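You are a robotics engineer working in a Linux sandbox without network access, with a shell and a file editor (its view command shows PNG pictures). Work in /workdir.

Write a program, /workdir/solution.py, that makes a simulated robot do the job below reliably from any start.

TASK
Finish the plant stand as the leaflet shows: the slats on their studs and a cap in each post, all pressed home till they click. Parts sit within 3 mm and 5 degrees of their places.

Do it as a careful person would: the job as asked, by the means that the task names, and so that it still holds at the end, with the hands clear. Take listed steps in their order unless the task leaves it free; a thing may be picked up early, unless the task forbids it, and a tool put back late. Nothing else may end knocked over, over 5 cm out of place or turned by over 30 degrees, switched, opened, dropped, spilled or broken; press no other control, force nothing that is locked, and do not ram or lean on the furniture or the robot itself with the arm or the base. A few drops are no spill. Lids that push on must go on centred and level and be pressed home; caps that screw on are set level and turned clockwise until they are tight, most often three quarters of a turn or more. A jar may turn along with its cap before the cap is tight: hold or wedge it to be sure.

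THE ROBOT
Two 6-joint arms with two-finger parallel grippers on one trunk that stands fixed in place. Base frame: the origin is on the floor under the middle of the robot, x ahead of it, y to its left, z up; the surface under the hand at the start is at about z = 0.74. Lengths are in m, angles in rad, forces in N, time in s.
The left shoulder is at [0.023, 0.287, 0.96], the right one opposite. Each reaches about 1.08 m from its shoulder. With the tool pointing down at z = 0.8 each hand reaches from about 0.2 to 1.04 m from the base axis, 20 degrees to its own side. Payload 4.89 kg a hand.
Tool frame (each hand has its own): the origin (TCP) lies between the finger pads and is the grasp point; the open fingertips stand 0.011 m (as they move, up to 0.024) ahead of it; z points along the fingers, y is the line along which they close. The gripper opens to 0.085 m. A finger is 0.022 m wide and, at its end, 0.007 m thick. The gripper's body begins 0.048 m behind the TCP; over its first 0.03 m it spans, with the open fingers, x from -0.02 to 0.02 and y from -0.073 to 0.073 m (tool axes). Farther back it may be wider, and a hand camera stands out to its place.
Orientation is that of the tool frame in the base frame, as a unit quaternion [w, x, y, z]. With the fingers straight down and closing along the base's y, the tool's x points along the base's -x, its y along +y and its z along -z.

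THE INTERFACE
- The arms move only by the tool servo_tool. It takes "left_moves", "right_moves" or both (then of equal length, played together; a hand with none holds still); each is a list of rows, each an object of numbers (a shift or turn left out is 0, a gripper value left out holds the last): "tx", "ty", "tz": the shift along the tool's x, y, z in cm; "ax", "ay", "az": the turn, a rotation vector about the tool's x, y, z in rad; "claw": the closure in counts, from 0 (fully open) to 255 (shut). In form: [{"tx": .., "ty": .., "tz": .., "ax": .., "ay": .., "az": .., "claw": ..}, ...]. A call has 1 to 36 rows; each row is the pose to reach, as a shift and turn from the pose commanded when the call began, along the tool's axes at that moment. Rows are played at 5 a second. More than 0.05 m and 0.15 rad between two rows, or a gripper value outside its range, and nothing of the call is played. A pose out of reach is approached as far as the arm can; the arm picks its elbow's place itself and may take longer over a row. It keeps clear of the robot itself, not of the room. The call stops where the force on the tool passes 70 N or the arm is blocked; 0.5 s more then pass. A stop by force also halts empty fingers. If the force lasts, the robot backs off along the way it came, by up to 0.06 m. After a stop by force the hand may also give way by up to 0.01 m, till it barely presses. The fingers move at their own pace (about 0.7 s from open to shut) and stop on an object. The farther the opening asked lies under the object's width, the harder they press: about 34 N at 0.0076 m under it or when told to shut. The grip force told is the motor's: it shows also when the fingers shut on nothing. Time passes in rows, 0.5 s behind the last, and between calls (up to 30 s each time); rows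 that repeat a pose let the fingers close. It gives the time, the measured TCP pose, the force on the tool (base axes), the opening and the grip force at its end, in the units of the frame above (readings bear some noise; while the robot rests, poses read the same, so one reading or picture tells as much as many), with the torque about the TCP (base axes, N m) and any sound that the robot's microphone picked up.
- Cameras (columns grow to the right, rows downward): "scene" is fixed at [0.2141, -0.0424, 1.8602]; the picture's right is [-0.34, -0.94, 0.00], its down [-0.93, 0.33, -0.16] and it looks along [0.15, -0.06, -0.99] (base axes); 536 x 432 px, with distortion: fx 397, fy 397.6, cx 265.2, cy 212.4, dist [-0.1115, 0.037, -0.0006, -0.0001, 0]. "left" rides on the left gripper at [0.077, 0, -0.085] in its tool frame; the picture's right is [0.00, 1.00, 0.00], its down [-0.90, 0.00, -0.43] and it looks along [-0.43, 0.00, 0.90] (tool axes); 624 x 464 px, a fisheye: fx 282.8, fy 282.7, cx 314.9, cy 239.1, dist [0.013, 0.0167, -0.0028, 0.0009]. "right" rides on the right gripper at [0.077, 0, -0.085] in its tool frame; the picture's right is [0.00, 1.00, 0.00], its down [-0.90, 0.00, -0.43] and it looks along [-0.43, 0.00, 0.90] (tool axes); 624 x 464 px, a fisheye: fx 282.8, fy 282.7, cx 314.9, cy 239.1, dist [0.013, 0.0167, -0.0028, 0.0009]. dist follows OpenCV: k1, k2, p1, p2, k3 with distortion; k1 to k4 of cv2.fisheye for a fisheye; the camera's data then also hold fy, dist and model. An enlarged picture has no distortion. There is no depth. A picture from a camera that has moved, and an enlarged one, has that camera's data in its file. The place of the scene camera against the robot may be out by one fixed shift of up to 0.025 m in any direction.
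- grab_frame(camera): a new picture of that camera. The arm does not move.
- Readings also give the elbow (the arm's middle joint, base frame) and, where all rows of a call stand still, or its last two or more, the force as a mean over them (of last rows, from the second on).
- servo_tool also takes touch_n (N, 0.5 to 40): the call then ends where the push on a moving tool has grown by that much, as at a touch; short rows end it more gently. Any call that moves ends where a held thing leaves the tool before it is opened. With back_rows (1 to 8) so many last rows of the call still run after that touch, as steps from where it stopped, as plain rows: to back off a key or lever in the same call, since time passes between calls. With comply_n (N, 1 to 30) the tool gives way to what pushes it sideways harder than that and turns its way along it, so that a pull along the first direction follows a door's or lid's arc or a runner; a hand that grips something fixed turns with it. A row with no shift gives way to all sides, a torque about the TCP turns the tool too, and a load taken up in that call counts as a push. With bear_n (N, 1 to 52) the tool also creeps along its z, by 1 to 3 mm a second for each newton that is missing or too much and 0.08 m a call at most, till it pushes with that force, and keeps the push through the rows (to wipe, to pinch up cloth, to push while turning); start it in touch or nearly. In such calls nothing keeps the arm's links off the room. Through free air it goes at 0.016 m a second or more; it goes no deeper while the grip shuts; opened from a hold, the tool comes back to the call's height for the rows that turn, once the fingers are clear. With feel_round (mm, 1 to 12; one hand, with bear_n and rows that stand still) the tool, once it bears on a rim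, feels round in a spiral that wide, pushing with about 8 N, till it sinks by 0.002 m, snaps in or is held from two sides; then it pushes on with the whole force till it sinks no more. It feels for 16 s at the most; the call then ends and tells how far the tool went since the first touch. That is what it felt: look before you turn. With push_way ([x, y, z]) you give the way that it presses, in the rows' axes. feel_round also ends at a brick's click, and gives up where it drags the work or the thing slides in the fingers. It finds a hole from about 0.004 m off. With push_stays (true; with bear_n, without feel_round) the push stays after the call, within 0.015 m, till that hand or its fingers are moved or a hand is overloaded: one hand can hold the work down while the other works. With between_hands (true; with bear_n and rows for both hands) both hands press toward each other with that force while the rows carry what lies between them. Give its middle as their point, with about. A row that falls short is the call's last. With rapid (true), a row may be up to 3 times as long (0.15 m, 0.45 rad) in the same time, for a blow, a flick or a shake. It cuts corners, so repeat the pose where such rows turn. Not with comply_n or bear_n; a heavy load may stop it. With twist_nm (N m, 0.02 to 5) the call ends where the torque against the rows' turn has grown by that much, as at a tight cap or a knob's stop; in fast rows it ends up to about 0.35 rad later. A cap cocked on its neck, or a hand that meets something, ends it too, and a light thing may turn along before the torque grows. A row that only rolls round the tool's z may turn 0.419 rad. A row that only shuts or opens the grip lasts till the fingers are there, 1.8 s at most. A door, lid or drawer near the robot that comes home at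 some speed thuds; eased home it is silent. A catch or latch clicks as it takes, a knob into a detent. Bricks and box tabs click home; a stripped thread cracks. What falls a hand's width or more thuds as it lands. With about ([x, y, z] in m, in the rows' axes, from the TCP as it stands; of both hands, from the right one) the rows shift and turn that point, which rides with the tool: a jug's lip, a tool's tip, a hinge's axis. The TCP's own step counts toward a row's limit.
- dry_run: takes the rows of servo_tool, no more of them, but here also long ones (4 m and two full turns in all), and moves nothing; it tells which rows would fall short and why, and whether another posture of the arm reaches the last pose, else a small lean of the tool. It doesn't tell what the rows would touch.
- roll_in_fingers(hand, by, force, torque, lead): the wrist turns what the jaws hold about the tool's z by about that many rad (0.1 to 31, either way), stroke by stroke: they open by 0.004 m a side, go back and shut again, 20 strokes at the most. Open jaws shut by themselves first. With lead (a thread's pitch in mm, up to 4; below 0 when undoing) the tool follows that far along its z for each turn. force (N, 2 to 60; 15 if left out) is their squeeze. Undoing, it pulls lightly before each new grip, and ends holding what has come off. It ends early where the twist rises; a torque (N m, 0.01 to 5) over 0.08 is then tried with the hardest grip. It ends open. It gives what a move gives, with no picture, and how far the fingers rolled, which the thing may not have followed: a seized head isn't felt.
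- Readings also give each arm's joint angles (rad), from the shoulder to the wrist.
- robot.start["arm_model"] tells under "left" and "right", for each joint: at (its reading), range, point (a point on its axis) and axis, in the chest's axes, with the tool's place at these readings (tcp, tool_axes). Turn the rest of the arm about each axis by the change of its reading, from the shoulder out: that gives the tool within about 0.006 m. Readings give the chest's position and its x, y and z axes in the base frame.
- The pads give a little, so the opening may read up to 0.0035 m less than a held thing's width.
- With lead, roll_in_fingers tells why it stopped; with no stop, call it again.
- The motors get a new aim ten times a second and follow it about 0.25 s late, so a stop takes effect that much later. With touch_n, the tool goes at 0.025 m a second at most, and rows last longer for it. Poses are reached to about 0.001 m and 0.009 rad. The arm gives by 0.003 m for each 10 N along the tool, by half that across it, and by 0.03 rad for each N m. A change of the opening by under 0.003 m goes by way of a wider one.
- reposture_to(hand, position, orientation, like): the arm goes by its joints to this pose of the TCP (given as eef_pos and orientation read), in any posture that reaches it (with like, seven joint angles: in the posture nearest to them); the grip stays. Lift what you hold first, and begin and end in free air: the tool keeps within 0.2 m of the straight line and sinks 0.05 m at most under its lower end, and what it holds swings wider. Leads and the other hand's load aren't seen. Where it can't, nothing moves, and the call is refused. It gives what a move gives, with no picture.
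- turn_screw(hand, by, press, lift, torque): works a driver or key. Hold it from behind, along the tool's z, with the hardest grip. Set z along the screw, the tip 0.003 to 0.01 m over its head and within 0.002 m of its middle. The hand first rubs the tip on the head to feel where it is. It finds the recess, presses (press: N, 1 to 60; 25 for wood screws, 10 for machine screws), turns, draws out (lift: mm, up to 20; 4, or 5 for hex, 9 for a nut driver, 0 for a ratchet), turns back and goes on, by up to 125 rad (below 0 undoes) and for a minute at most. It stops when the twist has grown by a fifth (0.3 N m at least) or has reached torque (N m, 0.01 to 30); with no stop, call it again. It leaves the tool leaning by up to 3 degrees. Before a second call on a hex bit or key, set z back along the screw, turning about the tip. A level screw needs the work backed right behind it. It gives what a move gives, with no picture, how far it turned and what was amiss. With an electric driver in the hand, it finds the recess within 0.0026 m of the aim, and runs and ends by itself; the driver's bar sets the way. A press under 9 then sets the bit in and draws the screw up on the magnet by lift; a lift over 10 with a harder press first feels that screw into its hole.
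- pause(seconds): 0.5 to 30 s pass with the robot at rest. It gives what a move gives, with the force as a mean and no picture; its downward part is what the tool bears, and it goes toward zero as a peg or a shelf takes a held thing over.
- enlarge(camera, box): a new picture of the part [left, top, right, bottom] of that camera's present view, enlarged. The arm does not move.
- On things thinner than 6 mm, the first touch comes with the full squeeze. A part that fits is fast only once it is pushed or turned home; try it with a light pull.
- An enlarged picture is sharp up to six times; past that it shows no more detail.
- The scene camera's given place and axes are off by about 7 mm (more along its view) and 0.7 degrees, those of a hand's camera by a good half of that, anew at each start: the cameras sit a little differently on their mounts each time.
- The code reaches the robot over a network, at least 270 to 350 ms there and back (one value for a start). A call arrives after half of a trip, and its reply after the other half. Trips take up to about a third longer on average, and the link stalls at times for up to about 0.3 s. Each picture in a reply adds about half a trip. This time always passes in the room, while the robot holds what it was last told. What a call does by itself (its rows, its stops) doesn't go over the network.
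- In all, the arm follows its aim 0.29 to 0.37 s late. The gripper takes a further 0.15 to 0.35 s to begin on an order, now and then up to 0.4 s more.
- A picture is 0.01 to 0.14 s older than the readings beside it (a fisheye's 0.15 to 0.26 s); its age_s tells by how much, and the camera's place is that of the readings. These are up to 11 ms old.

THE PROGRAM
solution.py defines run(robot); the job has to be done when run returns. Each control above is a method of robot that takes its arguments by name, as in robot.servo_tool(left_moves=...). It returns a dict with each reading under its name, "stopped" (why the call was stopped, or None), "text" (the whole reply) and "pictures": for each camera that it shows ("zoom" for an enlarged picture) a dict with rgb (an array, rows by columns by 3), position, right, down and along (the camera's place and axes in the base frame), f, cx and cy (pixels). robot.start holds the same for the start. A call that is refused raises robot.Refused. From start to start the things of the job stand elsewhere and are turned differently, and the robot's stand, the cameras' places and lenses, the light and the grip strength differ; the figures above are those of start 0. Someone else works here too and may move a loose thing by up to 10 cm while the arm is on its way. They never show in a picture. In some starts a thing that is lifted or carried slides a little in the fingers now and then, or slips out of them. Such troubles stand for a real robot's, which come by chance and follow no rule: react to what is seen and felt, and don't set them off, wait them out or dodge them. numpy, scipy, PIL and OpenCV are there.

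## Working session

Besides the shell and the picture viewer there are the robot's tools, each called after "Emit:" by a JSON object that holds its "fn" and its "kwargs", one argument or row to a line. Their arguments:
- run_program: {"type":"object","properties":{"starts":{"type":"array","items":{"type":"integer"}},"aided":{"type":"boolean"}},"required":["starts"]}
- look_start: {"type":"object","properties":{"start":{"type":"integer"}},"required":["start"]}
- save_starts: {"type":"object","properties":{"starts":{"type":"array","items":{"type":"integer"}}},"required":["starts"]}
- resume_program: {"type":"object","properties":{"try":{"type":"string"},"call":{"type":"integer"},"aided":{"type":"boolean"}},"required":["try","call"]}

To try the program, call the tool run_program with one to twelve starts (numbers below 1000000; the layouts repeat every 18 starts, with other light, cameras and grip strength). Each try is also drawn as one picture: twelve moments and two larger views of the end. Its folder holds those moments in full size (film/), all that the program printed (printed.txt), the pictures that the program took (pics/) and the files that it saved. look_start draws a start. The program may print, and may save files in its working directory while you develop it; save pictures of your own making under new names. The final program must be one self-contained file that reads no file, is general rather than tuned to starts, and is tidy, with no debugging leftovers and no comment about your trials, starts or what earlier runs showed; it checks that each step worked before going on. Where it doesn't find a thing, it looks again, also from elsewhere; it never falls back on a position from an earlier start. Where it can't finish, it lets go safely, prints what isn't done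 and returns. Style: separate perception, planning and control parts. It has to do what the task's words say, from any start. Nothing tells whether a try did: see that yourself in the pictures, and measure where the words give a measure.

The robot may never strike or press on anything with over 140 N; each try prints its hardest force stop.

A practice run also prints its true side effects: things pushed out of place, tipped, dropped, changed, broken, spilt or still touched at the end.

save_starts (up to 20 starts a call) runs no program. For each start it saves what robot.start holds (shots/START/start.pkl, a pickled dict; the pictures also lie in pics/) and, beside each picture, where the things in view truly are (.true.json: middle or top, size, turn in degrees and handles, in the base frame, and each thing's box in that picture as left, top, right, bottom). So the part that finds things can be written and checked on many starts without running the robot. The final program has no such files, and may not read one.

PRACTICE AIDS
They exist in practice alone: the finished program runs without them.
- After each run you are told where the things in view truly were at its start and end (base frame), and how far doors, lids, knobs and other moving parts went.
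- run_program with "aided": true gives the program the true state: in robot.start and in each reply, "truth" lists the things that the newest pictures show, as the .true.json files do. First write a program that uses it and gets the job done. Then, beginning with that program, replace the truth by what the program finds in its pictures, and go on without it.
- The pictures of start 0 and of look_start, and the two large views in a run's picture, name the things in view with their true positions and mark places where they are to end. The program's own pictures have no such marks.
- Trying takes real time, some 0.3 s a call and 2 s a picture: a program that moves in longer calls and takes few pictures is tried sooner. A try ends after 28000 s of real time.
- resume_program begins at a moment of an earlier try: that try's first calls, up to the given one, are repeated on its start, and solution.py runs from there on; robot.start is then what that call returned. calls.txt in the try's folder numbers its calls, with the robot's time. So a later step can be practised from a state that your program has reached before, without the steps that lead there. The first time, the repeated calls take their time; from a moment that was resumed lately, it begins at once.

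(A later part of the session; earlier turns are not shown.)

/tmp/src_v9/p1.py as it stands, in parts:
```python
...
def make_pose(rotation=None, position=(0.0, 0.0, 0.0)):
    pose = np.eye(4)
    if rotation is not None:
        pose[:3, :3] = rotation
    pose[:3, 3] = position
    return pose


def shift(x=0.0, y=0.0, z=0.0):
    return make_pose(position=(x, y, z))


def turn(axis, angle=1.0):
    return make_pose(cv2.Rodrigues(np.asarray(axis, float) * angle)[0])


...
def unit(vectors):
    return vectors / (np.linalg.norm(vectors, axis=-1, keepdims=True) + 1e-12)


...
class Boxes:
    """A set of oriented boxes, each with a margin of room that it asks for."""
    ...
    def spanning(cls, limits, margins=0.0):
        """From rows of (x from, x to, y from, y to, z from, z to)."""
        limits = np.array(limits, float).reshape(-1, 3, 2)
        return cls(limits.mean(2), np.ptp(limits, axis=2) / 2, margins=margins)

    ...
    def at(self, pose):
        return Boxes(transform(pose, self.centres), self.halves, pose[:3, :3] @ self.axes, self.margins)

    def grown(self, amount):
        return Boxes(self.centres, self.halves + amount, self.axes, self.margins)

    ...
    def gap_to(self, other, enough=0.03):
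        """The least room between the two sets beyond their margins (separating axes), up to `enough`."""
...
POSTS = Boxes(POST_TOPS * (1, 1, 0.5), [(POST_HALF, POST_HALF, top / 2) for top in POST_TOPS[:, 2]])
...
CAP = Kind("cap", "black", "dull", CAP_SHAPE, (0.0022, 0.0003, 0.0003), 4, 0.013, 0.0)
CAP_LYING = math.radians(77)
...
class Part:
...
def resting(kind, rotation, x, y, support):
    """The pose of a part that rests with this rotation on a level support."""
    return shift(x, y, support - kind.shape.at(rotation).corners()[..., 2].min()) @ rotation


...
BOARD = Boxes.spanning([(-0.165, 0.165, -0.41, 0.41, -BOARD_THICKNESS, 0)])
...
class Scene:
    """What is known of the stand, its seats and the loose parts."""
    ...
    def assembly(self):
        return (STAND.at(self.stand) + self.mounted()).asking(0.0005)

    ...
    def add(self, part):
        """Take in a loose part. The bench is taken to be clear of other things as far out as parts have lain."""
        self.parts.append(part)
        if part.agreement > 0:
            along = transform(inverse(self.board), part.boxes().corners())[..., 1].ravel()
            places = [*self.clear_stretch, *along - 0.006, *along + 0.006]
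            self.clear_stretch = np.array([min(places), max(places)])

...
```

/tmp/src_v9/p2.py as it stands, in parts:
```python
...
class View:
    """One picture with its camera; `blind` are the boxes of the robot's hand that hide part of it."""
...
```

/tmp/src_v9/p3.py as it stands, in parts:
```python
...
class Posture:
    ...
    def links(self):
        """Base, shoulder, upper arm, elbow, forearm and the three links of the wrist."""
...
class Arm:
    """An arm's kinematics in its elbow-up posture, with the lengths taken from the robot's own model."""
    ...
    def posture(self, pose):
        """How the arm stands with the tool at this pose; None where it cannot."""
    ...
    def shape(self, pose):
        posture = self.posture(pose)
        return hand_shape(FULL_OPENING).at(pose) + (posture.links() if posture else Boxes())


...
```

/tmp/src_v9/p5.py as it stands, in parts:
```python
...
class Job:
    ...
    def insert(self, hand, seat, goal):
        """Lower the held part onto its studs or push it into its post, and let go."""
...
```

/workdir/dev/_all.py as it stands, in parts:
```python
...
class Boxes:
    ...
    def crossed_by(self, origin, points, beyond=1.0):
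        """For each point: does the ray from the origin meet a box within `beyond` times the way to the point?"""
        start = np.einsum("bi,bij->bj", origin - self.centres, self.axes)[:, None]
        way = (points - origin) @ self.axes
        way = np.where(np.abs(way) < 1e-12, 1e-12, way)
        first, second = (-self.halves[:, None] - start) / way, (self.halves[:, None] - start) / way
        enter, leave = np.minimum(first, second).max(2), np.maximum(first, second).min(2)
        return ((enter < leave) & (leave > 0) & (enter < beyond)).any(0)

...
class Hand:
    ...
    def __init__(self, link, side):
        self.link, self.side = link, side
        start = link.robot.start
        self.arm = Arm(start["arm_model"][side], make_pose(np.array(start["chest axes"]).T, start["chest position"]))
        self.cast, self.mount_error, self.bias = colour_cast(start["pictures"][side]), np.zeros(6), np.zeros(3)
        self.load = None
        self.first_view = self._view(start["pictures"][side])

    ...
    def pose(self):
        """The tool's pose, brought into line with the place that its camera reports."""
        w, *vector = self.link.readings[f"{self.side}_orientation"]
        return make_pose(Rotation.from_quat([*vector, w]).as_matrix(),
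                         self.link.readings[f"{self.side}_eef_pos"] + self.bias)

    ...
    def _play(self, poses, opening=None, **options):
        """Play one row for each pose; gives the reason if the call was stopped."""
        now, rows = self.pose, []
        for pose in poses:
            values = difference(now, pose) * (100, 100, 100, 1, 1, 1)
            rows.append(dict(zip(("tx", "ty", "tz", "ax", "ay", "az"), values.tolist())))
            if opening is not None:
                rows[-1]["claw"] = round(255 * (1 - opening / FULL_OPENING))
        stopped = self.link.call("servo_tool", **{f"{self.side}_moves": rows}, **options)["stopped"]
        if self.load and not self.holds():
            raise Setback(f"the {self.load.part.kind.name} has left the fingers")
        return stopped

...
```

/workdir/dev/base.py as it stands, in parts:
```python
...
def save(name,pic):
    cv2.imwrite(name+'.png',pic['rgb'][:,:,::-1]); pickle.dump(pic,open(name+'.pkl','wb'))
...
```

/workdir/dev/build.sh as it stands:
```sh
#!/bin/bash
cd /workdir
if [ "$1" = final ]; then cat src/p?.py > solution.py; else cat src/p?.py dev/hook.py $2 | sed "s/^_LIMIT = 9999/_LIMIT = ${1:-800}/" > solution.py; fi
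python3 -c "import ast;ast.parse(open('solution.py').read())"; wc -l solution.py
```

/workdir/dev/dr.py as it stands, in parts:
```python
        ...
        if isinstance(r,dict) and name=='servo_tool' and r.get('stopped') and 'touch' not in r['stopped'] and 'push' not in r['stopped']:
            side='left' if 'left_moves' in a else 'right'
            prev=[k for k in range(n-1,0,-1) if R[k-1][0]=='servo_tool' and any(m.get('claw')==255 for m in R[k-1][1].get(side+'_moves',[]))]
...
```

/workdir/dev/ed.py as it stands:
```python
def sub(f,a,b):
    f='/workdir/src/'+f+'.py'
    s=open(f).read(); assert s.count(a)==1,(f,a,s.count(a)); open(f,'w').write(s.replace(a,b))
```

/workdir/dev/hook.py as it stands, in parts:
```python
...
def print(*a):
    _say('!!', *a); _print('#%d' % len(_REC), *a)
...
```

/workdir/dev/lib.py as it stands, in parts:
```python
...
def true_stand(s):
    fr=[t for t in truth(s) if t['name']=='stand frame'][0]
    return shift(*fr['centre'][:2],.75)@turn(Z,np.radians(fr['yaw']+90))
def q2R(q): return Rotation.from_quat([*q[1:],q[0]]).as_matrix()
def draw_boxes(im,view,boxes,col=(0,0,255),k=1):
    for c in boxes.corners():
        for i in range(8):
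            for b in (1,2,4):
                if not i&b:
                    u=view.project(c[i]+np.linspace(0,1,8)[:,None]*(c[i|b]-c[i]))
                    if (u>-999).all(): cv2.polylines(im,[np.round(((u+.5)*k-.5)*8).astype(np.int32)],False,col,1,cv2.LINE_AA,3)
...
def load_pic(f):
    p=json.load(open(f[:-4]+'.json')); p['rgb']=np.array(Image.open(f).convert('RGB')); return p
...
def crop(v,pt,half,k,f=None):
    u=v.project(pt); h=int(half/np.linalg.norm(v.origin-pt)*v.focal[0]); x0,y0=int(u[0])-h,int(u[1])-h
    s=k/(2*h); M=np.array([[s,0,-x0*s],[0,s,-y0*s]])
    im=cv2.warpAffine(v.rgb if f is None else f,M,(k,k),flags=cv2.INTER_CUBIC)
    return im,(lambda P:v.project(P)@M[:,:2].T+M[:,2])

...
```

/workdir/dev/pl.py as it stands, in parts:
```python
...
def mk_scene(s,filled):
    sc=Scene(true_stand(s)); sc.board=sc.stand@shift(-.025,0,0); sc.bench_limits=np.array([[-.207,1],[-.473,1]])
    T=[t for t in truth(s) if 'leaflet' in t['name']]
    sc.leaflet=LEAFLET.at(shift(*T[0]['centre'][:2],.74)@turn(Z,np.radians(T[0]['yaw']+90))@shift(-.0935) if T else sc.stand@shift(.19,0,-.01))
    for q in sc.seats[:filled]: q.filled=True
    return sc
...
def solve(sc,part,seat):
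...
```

View /tmp/a.png

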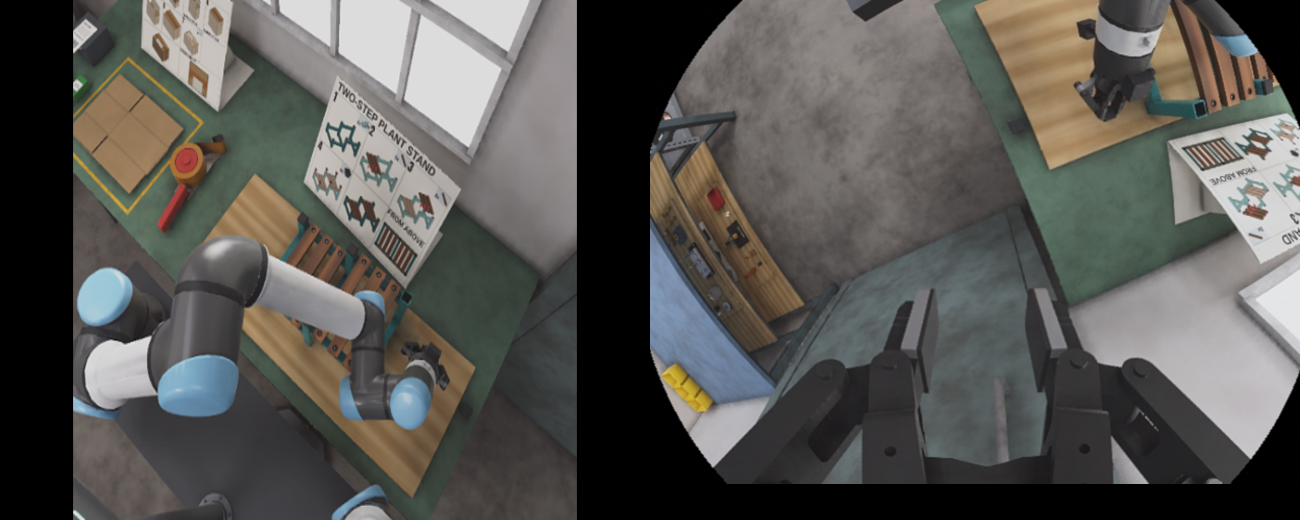

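```bash
cd /workdir; cat > dev/fa.py <<'E'
from lib import *
def dist(p,B):
    l=np.abs(np.einsum('bi,bij->bj',p-B.centres,B.axes))-B.halves
    return np.linalg.norm(np.maximum(l,0),axis=1).min()
rows=[]
for f in sorted(glob.glob('/workdir/runs/*/rec.pkl')):
    run=f.split('/')[-2]
    if run<'013': continue
    st,R,L=pickle.load(open(f,'rb')); s=int(run.split('start')[1])
    if 'arm_model' not in st or len(R)<300: continue
    ch=make_pose(np.array(st['chest axes']).T,st['chest position']); arms={k:Arm(st['arm_model'][k],ch) for k in('left','right')}
    sc=Scene(true_stand(s)); board=sc.stand@shift(-.025); snaps=0
    bench=(BOARD+Boxes.spanning([(-.205,1,-.47,1,-.05,-.01)])).at(board)
    for i,(n,a,r) in enumerate(R):
        if not isinstance(r,dict) or n!='servo_tool': continue
        if 'snap' in r['text'] and snaps<12: sc.seats[snaps].filled=True; snaps+=1
        k='left' if 'left_moves' in a else 'right'; po=arms[k].posture(make_pose(q2R(r[k+'_orientation']),r[k+'_eef_pos']))
        if po is None: continue
        sh,el,bend,wr=po.joints
        if bend[2]>1.02: continue
        d=unit(bend-el); side,mid,tool=po.axes; O=bench+sc.assembly()
        pts=[bend+e*d for e in(0,.02,.04,.06,.08)]+[bend-.05*side,wr-.1*mid,wr-.16*mid,wr]
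        rows.append((run,i+1,k,'leant' in r['text'],[dist(p,O) for p in pts],bend,d))
D=np.array([r[4] for r in rows]); bad=np.array([r[0]=='031_start25' and 940<=r[1]<=945 for r in rows])
print(len(rows)); print('contact',[(r[1],(np.array(r[4])*1000).round()) for r,b in zip(rows,bad) if b][-2:])
for j in range(D.shape[1]):
    o=[k for k in np.argsort(D[:,j]) if not bad[k]]; seen=[]
    for k in o:
        if rows[k][0] not in [rows[q][0] for q in seen]: seen.append(k)
        if len(seen)==4: break
    print(j,[(rows[k][0],rows[k][1],round(D[k,j]*1000)) for k in seen])
E
python3 dev/fa.py
```

```text
1256
contact [(944, array([ 78.,  65.,  51.,  41.,  38.,  78.,  79.,  75., 147.])), (945, array([ 78.,  65.,  52.,  42.,  38.,  78.,  79.,  76., 147.]))]
0 [('017_start11', 538, 56), ('013_start11', 359, 61), ('031_start25', 922, 85), ('017_start6', 535, 86)]
1 [('017_start11', 538, 41), ('013_start11', 359, 45), ('017_start6', 535, 72), ('031_start25', 922, 76)]
2 [('017_start11', 538, 26), ('013_start11', 359, 30), ('017_start6', 535, 62), ('031_start25', 922, 65)]
3 [('017_start11', 537, 9), ('013_start11', 357, 14), ('017_start6', 535, 50), ('019_start11', 473, 54)]
4 [('013_start11', 358, 0), ('017_start11', 537, 0), ('019_start11', 472, 38), ('026_start75', 466, 38)]
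5 [('026_start75', 464, 52), ('017_start11', 538, 53), ('013_start11', 359, 58), ('017_start6', 80, 60)]
6 [('031_start25', 922, 92), ('014_start38', 428, 94), ('031_start24', 252, 107), ('019_start11', 405, 108)]
7 [('031_start24', 252, 68), ('014_start38', 428, 86), ('031_start25', 922, 93), ('019_start20', 1227, 97)]
8 [('031_start25', 793, 69), ('031_start18', 504, 83), ('031_start19', 508, 84), ('014_start38', 428, 89)]
```

```bash
cd /workdir; cat > dev/ov.py <<'E'
from lib import *
st,R,L=pickle.load(open('/workdir/runs/031_start25/rec.pkl','rb')); r=R[943][2]
arm=Arm(st['arm_model']['left'],make_pose(np.array(st['chest axes']).T,st['chest position']))
t=make_pose(q2R(r['left_orientation']),r['left_eef_pos']); po=arm.posture(t); print(arm.drop,arm.offset,arm.upper,arm.fore,arm.tool,np.array(po.joints))
out=[]
for f,crop in(('1017_scene',(150,170,400,400)),('1018_right',(380,0,624,160))):
    v=View(load_pic(f'/workdir/runs/032_start25/pics/{f}.png')); k=3
    im=cv2.resize(np.ascontiguousarray(v.rgb),None,fx=k,fy=k,interpolation=cv2.INTER_CUBIC)
    draw_boxes(im,v,po.links()[4:],(255,0,0),k); draw_boxes(im,v,POSTS.at(shift(.433,.04,.75)),(255,255,0),k)
    out.append(Image.fromarray(im).crop([c*k for c in crop]))
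W=Image.new('RGB',(1490,690)); W.paste(out[0],(0,0)); W.paste(out[1],(755,0)); W.save('/tmp/a.png')
print(R[943][2]['text'][-700:])
E
python3 dev/ov.py
```

```text
0.10005582528384101 -0.13396703999999993 0.4249931537740719 0.3920192507142719 0.24202002534992914 [[ 0.06    0.4201  0.9601]
 [ 0.243   0.1508  1.2333]
 [ 0.4052 -0.0879  0.968 ]
 [ 0.3459 -0.2391  1.008 ]]
4987, -0.4798, 1.206]
right_orientation: [0.0, 0.218, 0.976, -0.002]
right_contact_force: [-0.2, -1.0, -0.3]
right_ft_torque: [-0.01, -0.01, -0.01]
right_width: 0.0377
right_finger_force: 0.1
right_joint angles: [-0.44, -0.15, 0.0, 1.546, 1.396, 1.576, 0.0]
right_elbow: [0.0048, -0.3878, 1.379]
left joints allow a turn about the tool's z of: [3.84, -2.094]
the left forearm leant on something, up to 81 N
chest position: [-0.0, 0.0001, 0.9601]
chest axes: [[1.0, 0.0, 0.0], [0.0, 1.0, 0.0], [0.0, 0.0, 1.0]]
hardest press of base, trunk or arm so far: 81 N
stops so far: 1
stopped in row 16 (left hand): the arm was blocked (forearm on something outside); the commanded pose is now the measured one
```

View /tmp/a.png

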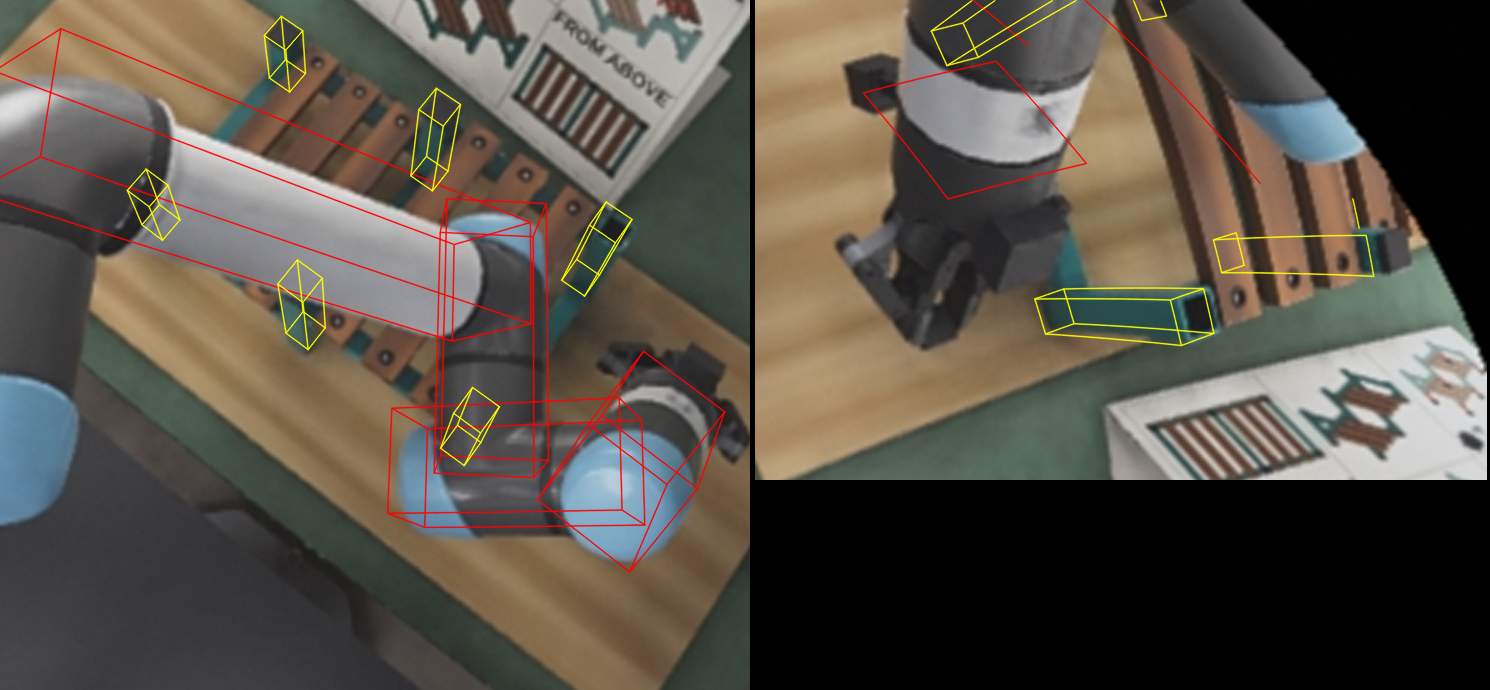

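```bash
cd /workdir; cat > solution.py <<'E'
import numpy as np
from scipy.spatial.transform import Rotation
def run(robot):
    S = dict(robot.start)
    R0 = Rotation.from_quat([0, 0.951, 0, 0.308])
    def go(p, n=1):
        w, *v = S['left_orientation']; R = Rotation.from_quat([*v, w])
        d = R.inv().apply(np.array(p) - S['left_eef_pos']) * 100; a = (R.inv() * R0).as_rotvec()
        rows = [dict(zip(('tx', 'ty', 'tz', 'ax', 'ay', 'az'), map(float, [*d * (k + 1) / n, *a * (k + 1) / n]))) for k in range(n)]
        r = robot.servo_tool(left_moves=rows + rows[-1:]); S.update(r)
        return r
    go([0.489, -0.244, 0.85], 4)
    for dx, dy in (0, 0), (0, -.025), (0, -.05), (0, .02), (-.04, 0), (-.08, 0), (-.12, 0), (.03, 0):
        x, y = 0.489 + dx, -0.24 + dy
        go([*S['left_eef_pos'][:2], 0.85], 4); go([x, y, 0.85], 6); go([x, y, 0.835], 2)
        for z in np.arange(0.831, 0.784, -0.004):
            r = go([x, y, z]); off = np.array(S['left_eef_pos']) - (x, y, z)
            hit = [l for l in r['text'].splitlines() if 'leant' in l or 'blocked' in l or 'touch' in l]
            if hit or off[2] > 0.003: break
        print(dx, dy, 'z %.3f' % z, (off * 1000).round(1), hit)
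    go([*S['left_eef_pos'][:2], 0.85], 4)
E
```

```text
(no output)
```

Emit:
{"fn": "resume_program", "kwargs": {
  "try": "031_start25",
  "call": 944,
  "aided": true
}}

```text
start 25: the program ran to its end; ended at 2687 s after 100 calls; force stops 0; side effects: ps plug5 is still touched; picture: runs/033_start25/film.png
truly, at the start (base frame, m): wooden slat middle [0.482, 0.342, 0.757], turned -91.0 degrees; wooden slat middle [0.349, 0.484, 0.747], turned -98.0 degrees; wooden slat middle [0.44, 0.415, 0.757], turned -90.0 degrees; wooden slat middle [0.44, -0.205, 0.757], turned -90.0 degrees; wooden slat middle [0.44, -0.27, 0.757], turned -90.0 degrees; wooden slat middle [0.44, -0.335, 0.757], turned -90.0 degrees; square tube cap middle [0.212, 0.141, 0.752], turned 93.0 degrees; square tube cap middle [0.217, 0.407, 0.752], turned -69.0 degrees; square tube cap middle [0.326, 0.253, 0.761], turned 30.0 degrees; square tube cap middle [0.258, 0.049, 0.761], turned 166.0 degrees; square tube cap middle [0.47, -0.395, 0.751], turned 90.0 degrees; square tube cap middle [0.532, -0.391, 0.752], turned 29.0 degrees; stand frame middle [0.43, 0.04, 0.823], turned -90.0 degrees; stand leaflet middle [0.722, 0.09, 0.873], turned -96.0 degrees; stand parts board middle [0.405, 0.04, 0.745], turned -90.0 degrees
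truly, at the end (base frame, m): wooden slat middle [0.433, 0.078, 0.823], turned -90.0 degrees; wooden slat middle [0.433, 0.172, 0.823], turned -90.0 degrees; wooden slat middle [0.433, 0.125, 0.823], turned -90.0 degrees; wooden slat middle [0.433, 0.002, 0.883], turned -90.0 degrees; wooden slat middle [0.433, -0.045, 0.883], turned -90.0 degrees; wooden slat middle [0.433, -0.092, 0.883], turned -90.0 degrees; square tube cap middle [0.338, 0.04, 0.895], turned 180.0 degrees; square tube cap middle [0.528, 0.21, 0.835], turned 90.0 degrees; square tube cap middle [0.528, 0.04, 0.895], turned 90.0 degrees; square tube cap middle [0.47, -0.395, 0.751], turned 90.0 degrees; square tube cap middle [0.534, -0.241, 0.826], turned 180.0 degrees; stand frame middle [0.433, 0.04, 0.823], turned -90.0 degrees; stand parts board middle [0.405, 0.04, 0.745], turned -90.0 degrees; stand leaflet middle [0.722, 0.09, 0.873], turned -96.0 degrees
0 0 z 0.795 [ 0.9 -0.4  3.8] ['the left forearm leant on something, up to 17 N']
0 -0.025 z 0.791 [ 1.1 -1.9  4.1] ['the left forearm leant on something, up to 24 N']
0 -0.05 z 0.787 [0.3 0.5 0.6] []
0 0.02 z 0.795 [ 1.  -0.3  4.3] ['the left forearm leant on something, up to 35 N']
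-0.04 0 z 0.791 [ 1.2 -2.2  7.4] ['the left forearm leant on something, up to 46 N']
-0.08 0 z 0.795 [ 2.1 -0.5  4.8] ['the left forearm leant on something, up to 30 N']
-0.12 0 z 0.831 [0.5 0.5 7.4] []
0.03 0 z 0.799 [ 1.1  0.6 -0.1] ['the left forearm leant on something, up to 6 N']
```

```bash
cd /workdir; dev/build.sh final
```

```text
2333 solution.py
```

```bash
cd /workdir; cat > dev/sv3.py <<'E'
from pl import *
# caps on their side or upside down in the open
rng=np.random.default_rng(1); k=int(sys.argv[1])
for i in range(36):
    s=(0,1,4,6,7,8,11,15,3,12,2,5)[i%12]; tilt=(CAP_LYING,np.pi,CAP_LYING)[i//12]; post=rng.integers(6)
    x,y=(rng.uniform(-.17,.1),rng.choice([-1,1])*rng.uniform(.24,.39)) if rng.random()<.7 else (rng.uniform(-.175,-.16),rng.uniform(-.2,.2)); yaw=rng.uniform(0,6.3)
    if i%2!=k: continue
    sc=mk_scene(s,6+post); part=Part(CAP,sc.stand@resting(CAP,turn(Z,yaw)@turn(Y,tilt),x,y,0),1); sc.add(part); t=time.time()
    print(i,'L%d x%.0f y%.0f t%.0f'%(s,x*1000,y*1000,np.degrees(tilt)),solve(sc,part,sc.seats[6+post])[:22],'%.0fs'%(time.time()-t),flush=True)
E
python3 - <<'E'
import sys; sys.path.insert(0,'dev')
from ed import sub
sub('p3','''        gap = (hand + links[3:]).gap_to(self.obstacles)
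''','''        gap = (hand + links[3:].grown(BERTHS[:, None])).gap_to(self.obstacles)
''')
sub('p3','''POST_OPENING = 0.043
''','''POST_OPENING = 0.043
BERTHS = np.array([0.01, 0.028, 0.028, 0.008, 0])     # extra room for the elbow, the forearm and the wrist's links
''')
E
python3 dev/lib.py; (timeout 500 python3 dev/sv3.py 0 > /tmp/sx0.txt & timeout 500 python3 dev/sv3.py 1 > /tmp/sx1.txt; wait); sort -n /tmp/sx?.txt | tr -s ' ' | paste - - ; python3 - <<'E'
import pickle,numpy as np
for run,idx,near in(('031_start18',(700,800,880),(.572,-.18)),('031_start19',(400,745),(.797,.161))):
    st,R,L=pickle.load(open(f'/workdir/runs/{run}/rec.pkl','rb'))
    for i in idx:
        for j in range(i,i+9):
            T=[t for t in R[j][2].get('truth') or [] if 'cap' in t['name'] and np.hypot(t['centre'][0]-near[0],t['centre'][1]-near[1])<.02]
            if T: print(run,j,T[0]['centre'],T[0]['tilt'],T[0]['yaw']); break
E
grep -h "has_dropped_in cap 5" runs/031_start18/log.txt | tr '\n' ' '; grep -E "^#7[34][0-9] measure_part" runs/031_start19/log.txt | tr -s ' ' | cut -c1-150 | tail -8
```

```text
0 L0 x-173 y179 t77 r stage lean23 [ 0. 0 3s	1 L1 x53 y-322 t77 r stage lean1 [ 0. 0. 8s
2 L4 x-167 y-68 t77 l stage lean13 [ 0. 0 14s	3 L6 x-134 y-300 t77 l stage lean23 [ 0. 0 10s
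4 L7 x-171 y-6 t77 l stage lean18 [ 0. 0 8s	5 L8 x-164 y16 t77 l stage lean14 [ 0. 0 9s
6 L11 x-167 y-154 t77 r stage lean35 [ 0. 0 3s	7 L15 x-166 y167 t77 l stage lean17 [ 0. 0 2s
8 L3 x-153 y336 t77 r stage lean29 [ 0. 0 4s	9 L12 x57 y316 t77 l stage lean23 [ 0. 0 3s
10 L2 x51 y342 t77 r stage lean23 [ 0. 0 4s	11 L5 x-172 y-167 t77 r stage lean13 [ 0. 0 10s
12 L0 x-162 y-11 t180 l stage lean6 [ 0. 0. 12s	13 L1 x24 y-365 t180 r stage lean0 [ 0. 0. 10s
14 L4 x47 y-385 t180 r stage lean54 [ 0. 0 9s	15 L6 x-169 y36 t180 r stage lean60 [ 0. 0 7s
16 L7 x78 y373 t180 l stage lean0 [ 0. 0. 21s	17 L8 x37 y365 t180 l stage lean0 [ 0. 0. 16s
18 L11 x-173 y-50 t180 l stage lean60 [ 0. 0 3s	19 L15 x-63 y241 t180 l stage lean60 [ 0. 0 6s
20 L3 x1 y-297 t180 r stage lean60 [ 0. 0 7s	21 L12 x64 y335 t180 l stage lean54 [ 0. 0 10s
22 L2 x-117 y-389 t180 r stage lean60 [ 0. 0 7s	23 L5 x-100 y-354 t180 r stage lean60 [ 0. 0 4s
24 L0 x-56 y-340 t77 l stage lean23 [ 0. 0 4s	25 L1 x-164 y-54 t77 l stage lean47 [ 0. 0 4s
26 L4 x-140 y-283 t77 l stage lean23 [ 0. 0 2s	27 L6 x-14 y-356 t77 r stage lean23 [ 0. 0 3s
28 L7 x-166 y167 t77 l stage lean47 [ 0. 0 3s	29 L8 x-38 y272 t77 l stage lean47 [ 0. 0 3s
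30 L11 x-171 y108 t77 r stage lean41 [ 0. 0 5s	31 L15 x91 y-284 t77 r stage lean14 [ 0. 0 7s
32 L3 x28 y299 t77 l stage lean41 [ 0. 0 3s	33 L12 x-169 y190 t77 l stage lean47 [ 0. 0 2s
34 L2 x-87 y299 t77 l stage lean53 [ 0. 0 5s	35 L5 x-164 y-56 t77 r stage lean17 [ 0. 0 2s
031_start18 700 [0.573, -0.178, 0.906] 41 -98.0
031_start18 800 [0.573, -0.178, 0.906] 41 -98.0
031_start18 880 [0.573, -0.178, 0.906] 41 -98.0
031_start19 400 [0.792, 0.162, 0.794] 77 150.0
031_start19 745 [0.797, 0.161, 0.794] 77 149.0
#246 has_dropped_in cap 5 False  #427 has_dropped_in cap 5 False  #589 has_dropped_in cap 5 False  #618 has_dropped_in cap 5 False  #677 has_dropped_in cap 5 False  #731 has_dropped_in cap 5 False  #741 has_dropped_in cap 5 False  #753 has_dropped_in cap 5 False  #763 has_dropped_in cap 5 False  #772 has_dropped_in cap 5 False  #782 has_dropped_in cap 5 False  #794 has_dropped_in cap 5 False  #803 has_dropped_in cap 5 False  #838 has_dropped_in cap 5 False  #874 has_dropped_in cap 5 False  #916 has_dropped_in cap 5 True  #736 measure_part cap [837.9 -53.9 754.6] ag0.79/0.00 n187 [838. -53.9] z754.5 tilt180 err[0. 1.1 0. ] yaw-170/9 tilt180/180 
#736 measure_part cap [837.9 -53.9 754.6] ag0.79/0.00 n187 [838. -53.9] z754.5 tilt180 err[0. 1.1 0. ] yaw-170/9 tilt180/180 
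#740 measure_part cap [838. -53.9 754.5] ag0.80/0.00 n188 [838. -53.9] z754.5 tilt180 err[-0. 1.1 0. ] yaw-81/9 tilt180/180 
#740 measure_part cap [838. -53.9 754.5] ag0.80/0.00 n188 [838. -53.9] z754.5 tilt180 err[-0. 1.1 0. ] yaw-81/9 tilt180/180 
#744 measure_part cap [838. -53.9 754.5] ag0.82/0.00 n197 [837.8 -53.8] z754.6 tilt180 err[-0.2 1.2 0.1] yaw-170/9 tilt180/180 
#744 measure_part cap [838. -53.9 754.5] ag0.82/0.00 n197 [837.8 -53.8] z754.6 tilt180 err[-0.2 1.2 0.1] yaw-170/9 tilt180/180 
#748 measure_part cap [837.8 -53.8 754.6] ag0.79/0.00 n202 [837.9 -53.8] z754.6 tilt180 err[-0.1 1.2 0.1] yaw-171/9 tilt180/180 
#748 measure_part cap [837.8 -53.8 754.6] ag0.79/0.00 n202 [837.9 -53.8] z754.6 tilt180 err[-0.1 1.2 0.1] yaw-171/9 tilt180/180 
```

```bash
cd /workdir; dev/build.sh final; wc -l solution.py; awk 'length>120' solution.py | head; python3 -m pyflakes solution.py 2>&1 | head; cat dev/build.sh; cat dev/chk.py | head -40
```

```text
2334 solution.py
2334 solution.py
python3.13: No module named pyflakes
#!/bin/bash
cd /workdir
if [ "$1" = final ]; then cat src/p?.py > solution.py; else cat src/p?.py dev/hook.py $2 | sed "s/^_LIMIT = 9999/_LIMIT = ${1:-800}/" > solution.py; fi
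python3 -c "import ast;ast.parse(open('solution.py').read())"; wc -l solution.py
import sys,re
# short digest of runs
for run in sys.argv[1:]:
    L=open(f'/workdir/runs/{run}/log.txt').read().splitlines()
    snaps=sum(l.count('snap') for l in L); 
    print('==',run,'snaps',snaps,'pops',sum(l.count('pop') for l in L),'stages',sum('stage' in l for l in L),'shoves',sum('plan_shove' in l for l in L),'fallen',sum('find_fallen' in l for l in L))
    last=''
    for l in L:
        if l.startswith('#'): last=l.split()[0]
        if l.startswith('!!') or 'thud' in l or 'Traceback' in l: print('  ',last,l.strip()[:140])
```

```bash
cd /workdir; cat > /tmp/unused.py <<'E'
import ast,re
src=open('solution.py').read()
t=ast.parse(src)
names=[]
for n in ast.walk(t):
    if isinstance(n,(ast.FunctionDef,ast.ClassDef)): names.append(n.name)
for n in t.body:
    if isinstance(n,ast.Assign):
        for x in ast.walk(n):
            if isinstance(x,ast.Name) and isinstance(x.ctx,ast.Store): names.append(x.id)
    if isinstance(n,(ast.Import,ast.ImportFrom)):
        for a in n.names: names.append(a.asname or a.name)
for n in set(names):
    if len(re.findall(r'\b'+re.escape(n)+r'\b',src))<2 and not n.startswith('__'): print('unused',n)
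E
python3 /tmp/unused.py; grep -n "open(\|truth\|_LIMIT\|trial\|earlier run" solution.py | head; grep -n "BERTHS" solution.py; rm -rf /tmp/src_v10; cp -r src /tmp/src_v10
```

```text
unused run
1126:BERTHS = np.array([0.01, 0.028, 0.028, 0.008, 0])     # extra room for the elbow, the forearm and the wrist's links
1357:        gap = (hand + links[3:].grown(BERTHS[:, None])).gap_to(self.obstacles)
```

Emit:
{"fn": "run_program", "kwargs": {
  "starts": [84,85,86,87,88]
}}

```text
start 84: the program ran to its end; ended at 158 s after 56 calls; force stops 0; side effects: none; picture: runs/034_start84/film.png
truly, at the start (base frame, m): wooden slat middle [0.49, 0.285, 0.757], turned -90.0 degrees; wooden slat middle [0.485, 0.478, 0.747], turned 85.0 degrees; wooden slat middle [0.49, 0.415, 0.757], turned -90.0 degrees; wooden slat middle [0.49, -0.205, 0.757], turned -90.0 degrees; wooden slat middle [0.49, -0.27, 0.757], turned -90.0 degrees; wooden slat middle [0.439, -0.383, 0.754], turned -82.0 degrees; square tube cap middle [0.271, 0.039, 0.751], turned -91.0 degrees; square tube cap middle [0.319, 0.183, 0.761], turned -31.0 degrees; square tube cap middle [0.34, 0.478, 0.751], turned -176.0 degrees; square tube cap middle [0.323, -0.127, 0.761], turned 10.0 degrees; square tube cap middle [0.306, -0.053, 0.761], turned -141.0 degrees; square tube cap middle [0.275, -0.36, 0.751], turned -91.0 degrees; stand frame middle [0.48, 0.04, 0.823], turned -90.0 degrees; stand leaflet middle [0.779, -0.075, 0.873], turned -96.0 degrees; stand parts board middle [0.455, 0.04, 0.745], turned -90.0 degrees
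truly, at the end (base frame, m): wooden slat middle [0.49, 0.285, 0.757], turned -90.0 degrees; wooden slat middle [0.485, 0.478, 0.747], turned 85.0 degrees; wooden slat middle [0.49, 0.415, 0.757], turned -90.0 degrees; wooden slat middle [0.49, -0.205, 0.757], turned -90.0 degrees; wooden slat middle [0.49, -0.27, 0.757], turned -90.0 degrees; wooden slat middle [0.439, -0.383, 0.754], turned -82.0 degrees; square tube cap middle [0.271, 0.039, 0.751], turned -91.0 degrees; square tube cap middle [0.319, 0.183, 0.761], turned -31.0 degrees; square tube cap middle [0.34, 0.478, 0.751], turned -176.0 degrees; square tube cap middle [0.323, -0.127, 0.761], turned 10.0 degrees; square tube cap middle [0.306, -0.053, 0.761], turned -141.0 degrees; square tube cap middle [0.275, -0.36, 0.751], turned -91.0 degrees
The job stops: the left camera's pictures do not agree
Not mounted: low slat 1, low slat 2, low slat 3, high slat 1, high slat 2, high slat 3, cap 1, cap 2, cap 3, cap 4, cap 5, cap 6

start 85: the program ran to its end; ended at 940 s after 401 calls; force stops 0; side effects: none; picture: runs/034_start85/film.png
truly, at the start (base frame, m): wooden slat middle [0.54, 0.235, 0.757], turned -90.0 degrees; wooden slat middle [0.54, 0.3, 0.757], turned -90.0 degrees; wooden slat middle [0.54, 0.365, 0.757], turned -90.0 degrees; wooden slat middle [0.54, -0.255, 0.757], turned -90.0 degrees; wooden slat middle [0.54, -0.32, 0.757], turned -90.0 degrees; wooden slat middle [0.495, -0.429, 0.756], turned 72.0 degrees; square tube cap middle [0.38, 0.274, 0.761], turned 176.0 degrees; square tube cap middle [0.353, 0.076, 0.761], turned 173.0 degrees; square tube cap middle [0.39, 0.169, 0.761], turned -166.0 degrees; square tube cap middle [0.312, -0.109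, 0.752], turned -16.0 degrees; square tube cap middle [0.343, -0.284, 0.761], turned -137.0 degrees; square tube cap middle [0.344, -0.411, 0.761], turned 57.0 degrees; stand frame middle [0.53, -0.01, 0.823], turned -90.0 degrees; stand parts board middle [0.505, -0.01, 0.745], turned -90.0 degrees; stand leaflet middle [0.816, -0.099, 0.873], turned -82.0 degrees
truly, at the end (base frame, m): wooden slat middle [0.53, 0.028, 0.823], turned -90.0 degrees; wooden slat middle [0.53, 0.075, 0.823], turned -90.0 degrees; wooden slat middle [0.53, 0.122, 0.823], turned -90.0 degrees; wooden slat middle [0.53, -0.048, 0.883], turned -90.0 degrees; wooden slat middle [0.53, -0.095, 0.883], turned -90.0 degrees; wooden slat middle [0.53, -0.142, 0.883], turned 90.0 degrees; square tube cap middle [0.435, 0.16, 0.835], turned 179.0 degrees; square tube cap middle [0.625, -0.01, 0.895], turned 180.0 degrees; square tube cap middle [0.625, 0.16, 0.835], turned -180.0 degrees; square tube cap middle [0.435, -0.01, 0.895], turned -180.0 degrees; square tube cap middle [0.435, -0.18, 0.895], turned -90.0 degrees; square tube cap middle [0.625, -0.18, 0.895], turned 90.0 degrees; red tape gun middle [0.514, 0.564, 0.769], turned 10.0 degrees
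truly, parts that move: fittings carton right wall turns from 90 (shut) to 0 (open) degrees: 2 at the start, 2 to 2 on the way, 2 at the end
All slats and caps have clicked home.

start 86: the program ran to its end; ended at 942 s after 384 calls; force stops 0; side effects: none; picture: runs/034_start86/film.png
truly, at the start (base frame, m): wooden slat middle [0.616, 0.348, 0.757], turned -91.0 degrees; wooden slat middle [0.54, 0.4, 0.757], turned -90.0 degrees; wooden slat middle [0.54, 0.465, 0.757], turned -90.0 degrees; wooden slat middle [0.54, -0.155, 0.757], turned -90.0 degrees; wooden slat middle [0.54, -0.22, 0.757], turned -90.0 degrees; wooden slat middle [0.54, -0.285, 0.757], turned -90.0 degrees; square tube cap middle [0.383, 0.137, 0.761], turned 27.0 degrees; square tube cap middle [0.387, 0.36, 0.761], turned -78.0 degrees; square tube cap middle [0.512, 0.52, 0.751], turned -19.0 degrees; square tube cap middle [0.394, -0.056, 0.761], turned -106.0 degrees; square tube cap middle [0.365, -0.003, 0.761], turned 85.0 degrees; square tube cap middle [0.402, -0.253, 0.761], turned -17.0 degrees; stand frame middle [0.53, 0.09, 0.823], turned -90.0 degrees; stand leaflet middle [0.832, 0.015, 0.873], turned -83.0 degrees; stand parts board middle [0.505, 0.09, 0.745], turned -90.0 degrees
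truly, at the end (base frame, m): wooden slat middle [0.53, 0.128, 0.823], turned -90.0 degrees; wooden slat middle [0.53, 0.175, 0.823], turned -90.0 degrees; wooden slat middle [0.53, 0.222, 0.823], turned -90.0 degrees; wooden slat middle [0.53, 0.052, 0.883], turned -90.0 degrees; wooden slat middle [0.53, 0.005, 0.883], turned -90.0 degrees; wooden slat middle [0.529, -0.042, 0.883], turned -90.0 degrees; square tube cap middle [0.625, 0.09, 0.895], turned 90.0 degrees; square tube cap middle [0.435, 0.26, 0.835], turned -90.0 degrees; square tube cap middle [0.625, 0.26, 0.835], turned -90.0 degrees; square tube cap middle [0.434, -0.08, 0.895], turned -90.0 degrees; square tube cap middle [0.435, 0.09, 0.895], turned 90.0 degrees; square tube cap middle [0.624, -0.08, 0.895], turned 0.0 degrees
truly, parts that move: fittings carton right bottom flap turns from 90 (shut) to 0 (open) degrees: -0 at the start, -0 to -0 on the way, -0 at the end; fittings carton back top flap turns from 90 (shut) to 0 (open) degrees: 0 at the start, 0 to 0 on the way, 0 at the end; fittings carton right wall turns from 90 (shut) to 0 (open) degrees: 2 at the start, 2 to 2 on the way, 2 at the end
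All slats and caps have clicked home.

start 87: the program ran to its end; ended at 940 s after 396 calls; force stops 0; side effects: none; picture: runs/034_start87/film.png
truly, at the start (base frame, m): wooden slat middle [0.817, 0.474, 0.747], turned -88.0 degrees; wooden slat middle [0.89, 0.35, 0.757], turned -90.0 degrees; wooden slat middle [0.89, 0.415, 0.757], turned -90.0 degrees; wooden slat middle [0.878, -0.198, 0.757], turned 101.0 degrees; wooden slat middle [0.89, -0.27, 0.757], turned -90.0 degrees; wooden slat middle [0.89, -0.335, 0.757], turned -90.0 degrees; square tube cap middle [0.696, 0.361, 0.761], turned 25.0 degrees; square tube cap middle [0.71, 0.111, 0.761], turned -4.0 degrees; square tube cap middle [0.969, 0.275, 0.761], turned -110.0 degrees; square tube cap middle [0.69, -0.387, 0.751], turned 129.0 degrees; square tube cap middle [0.708, -0.247, 0.761], turned -56.0 degrees; square tube cap middle [0.715, -0.136, 0.761], turned 120.0 degrees; red tape gun middle [0.864, 0.614, 0.769], turned 10.0 degrees
truly, at the end (base frame, m): wooden slat middle [0.88, 0.172, 0.823], turned -90.0 degrees; wooden slat middle [0.88, 0.078, 0.823], turned -90.0 degrees; wooden slat middle [0.88, 0.125, 0.823], turned -90.0 degrees; wooden slat middle [0.88, 0.002, 0.883], turned 90.0 degrees; wooden slat middle [0.88, -0.045, 0.883], turned -90.0 degrees; wooden slat middle [0.88, -0.092, 0.883], turned -90.0 degrees; square tube cap middle [0.785, 0.21, 0.835], turned 0.0 degrees; square tube cap middle [0.975, 0.04, 0.895], turned 0.0 degrees; square tube cap middle [0.975, 0.21, 0.835], turned -90.0 degrees; square tube cap middle [0.785, -0.13, 0.895], turned -180.0 degrees; square tube cap middle [0.975, -0.13, 0.895], turned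 -90.0 degrees; square tube cap middle [0.785, 0.04, 0.895], turned 90.0 degrees
truly, parts that move: fittings carton right wall turns from 90 (shut) to 0 (open) degrees: 2 at the start, 2 to 2 on the way, 2 at the end; fittings carton right bottom flap turns from 90 (shut) to 0 (open) degrees: -0 at the start, -0 to -0 on the way, -0 at the end; fittings carton back wall turns from 90 (shut) to 0 (open) degrees: 178 at the start, 178 to 178 on the way, 178 at the end; fittings carton right top flap turns from 90 (shut) to 0 (open) degrees: -0 at the start, -0 to -0 on the way, -0 at the end
All slats and caps have clicked home.

start 88: the program ran to its end; ended at 1154 s after 459 calls; force stops 0; side effects: none; picture: runs/034_start88/film.png
truly, at the start (base frame, m): wooden slat middle [0.44, 0.235, 0.757], turned -90.0 degrees; wooden slat middle [0.44, 0.3, 0.757], turned -90.0 degrees; wooden slat middle [0.414, 0.397, 0.757], turned -90.0 degrees; wooden slat middle [0.44, -0.255, 0.757], turned -90.0 degrees; wooden slat middle [0.44, -0.32, 0.757], turned -90.0 degrees; wooden slat middle [0.44, -0.385, 0.757], turned -90.0 degrees; square tube cap middle [0.258, 0.154, 0.761], turned -98.0 degrees; square tube cap middle [0.211, 0.039, 0.752], turned 103.0 degrees; square tube cap middle [0.254, 0.36, 0.761], turned 172.0 degrees; square tube cap middle [0.219, 0.072, 0.752], turned -169.0 degrees; square tube cap middle [0.402, -0.443, 0.751], turned 40.0 degrees; square tube cap middle [0.248, -0.26, 0.761], turned -29.0 degrees; stand frame middle [0.43, -0.01, 0.823], turned -90.0 degrees; stand leaflet middle [0.733, -0.007, 0.873], turned -87.0 degrees; red tape gun middle [0.414, 0.564, 0.769], turned 10.0 degrees; stand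 parts board middle [0.405, -0.01, 0.745], turned -90.0 degrees
truly, at the end (base frame, m): wooden slat middle [0.43, 0.028, 0.823], turned -90.0 degrees; wooden slat middle [0.43, 0.075, 0.823], turned -90.0 degrees; wooden slat middle [0.43, 0.122, 0.823], turned -90.0 degrees; wooden slat middle [0.43, -0.048, 0.883], turned -90.0 degrees; wooden slat middle [0.43, -0.095, 0.883], turned -90.0 degrees; wooden slat middle [0.43, -0.142, 0.883], turned -90.0 degrees; square tube cap middle [0.525, 0.16, 0.835], turned -90.0 degrees; square tube cap middle [0.335, -0.01, 0.895], turned 90.0 degrees; square tube cap middle [0.335, 0.16, 0.835], turned -180.0 degrees; square tube cap middle [0.525, -0.01, 0.895], turned -180.0 degrees; square tube cap middle [0.525, -0.18, 0.895], turned 90.0 degrees; square tube cap middle [0.335, -0.18, 0.895], turned -90.0 degrees; red tape gun middle [0.414, 0.564, 0.769], turned 10.0 degrees
truly, parts that move: fittings carton back top flap turns from 90 (shut) to 0 (open) degrees: 0 at the start, 0 to 0 on the way, 0 at the end; fittings carton back wall turns from 90 (shut) to 0 (open) degrees: 178 at the start, 178 to 178 on the way, 178 at the end; fittings carton right bottom flap turns from 90 (shut) to 0 (open) degrees: -0 at the start, -0 to -0 on the way, -0 at the end; fittings carton right wall turns from 90 (shut) to 0 (open) degrees: 2 at the start, 2 to 2 on the way, 2 at the end; fittings carton back bottom flap turns from 90 (shut) to 0 (open) degrees: 0 at the start, 0 to 0 on the way, 0 at the end
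low slat 3: the slat has left the fingers
All slats and caps have clicked home.
```

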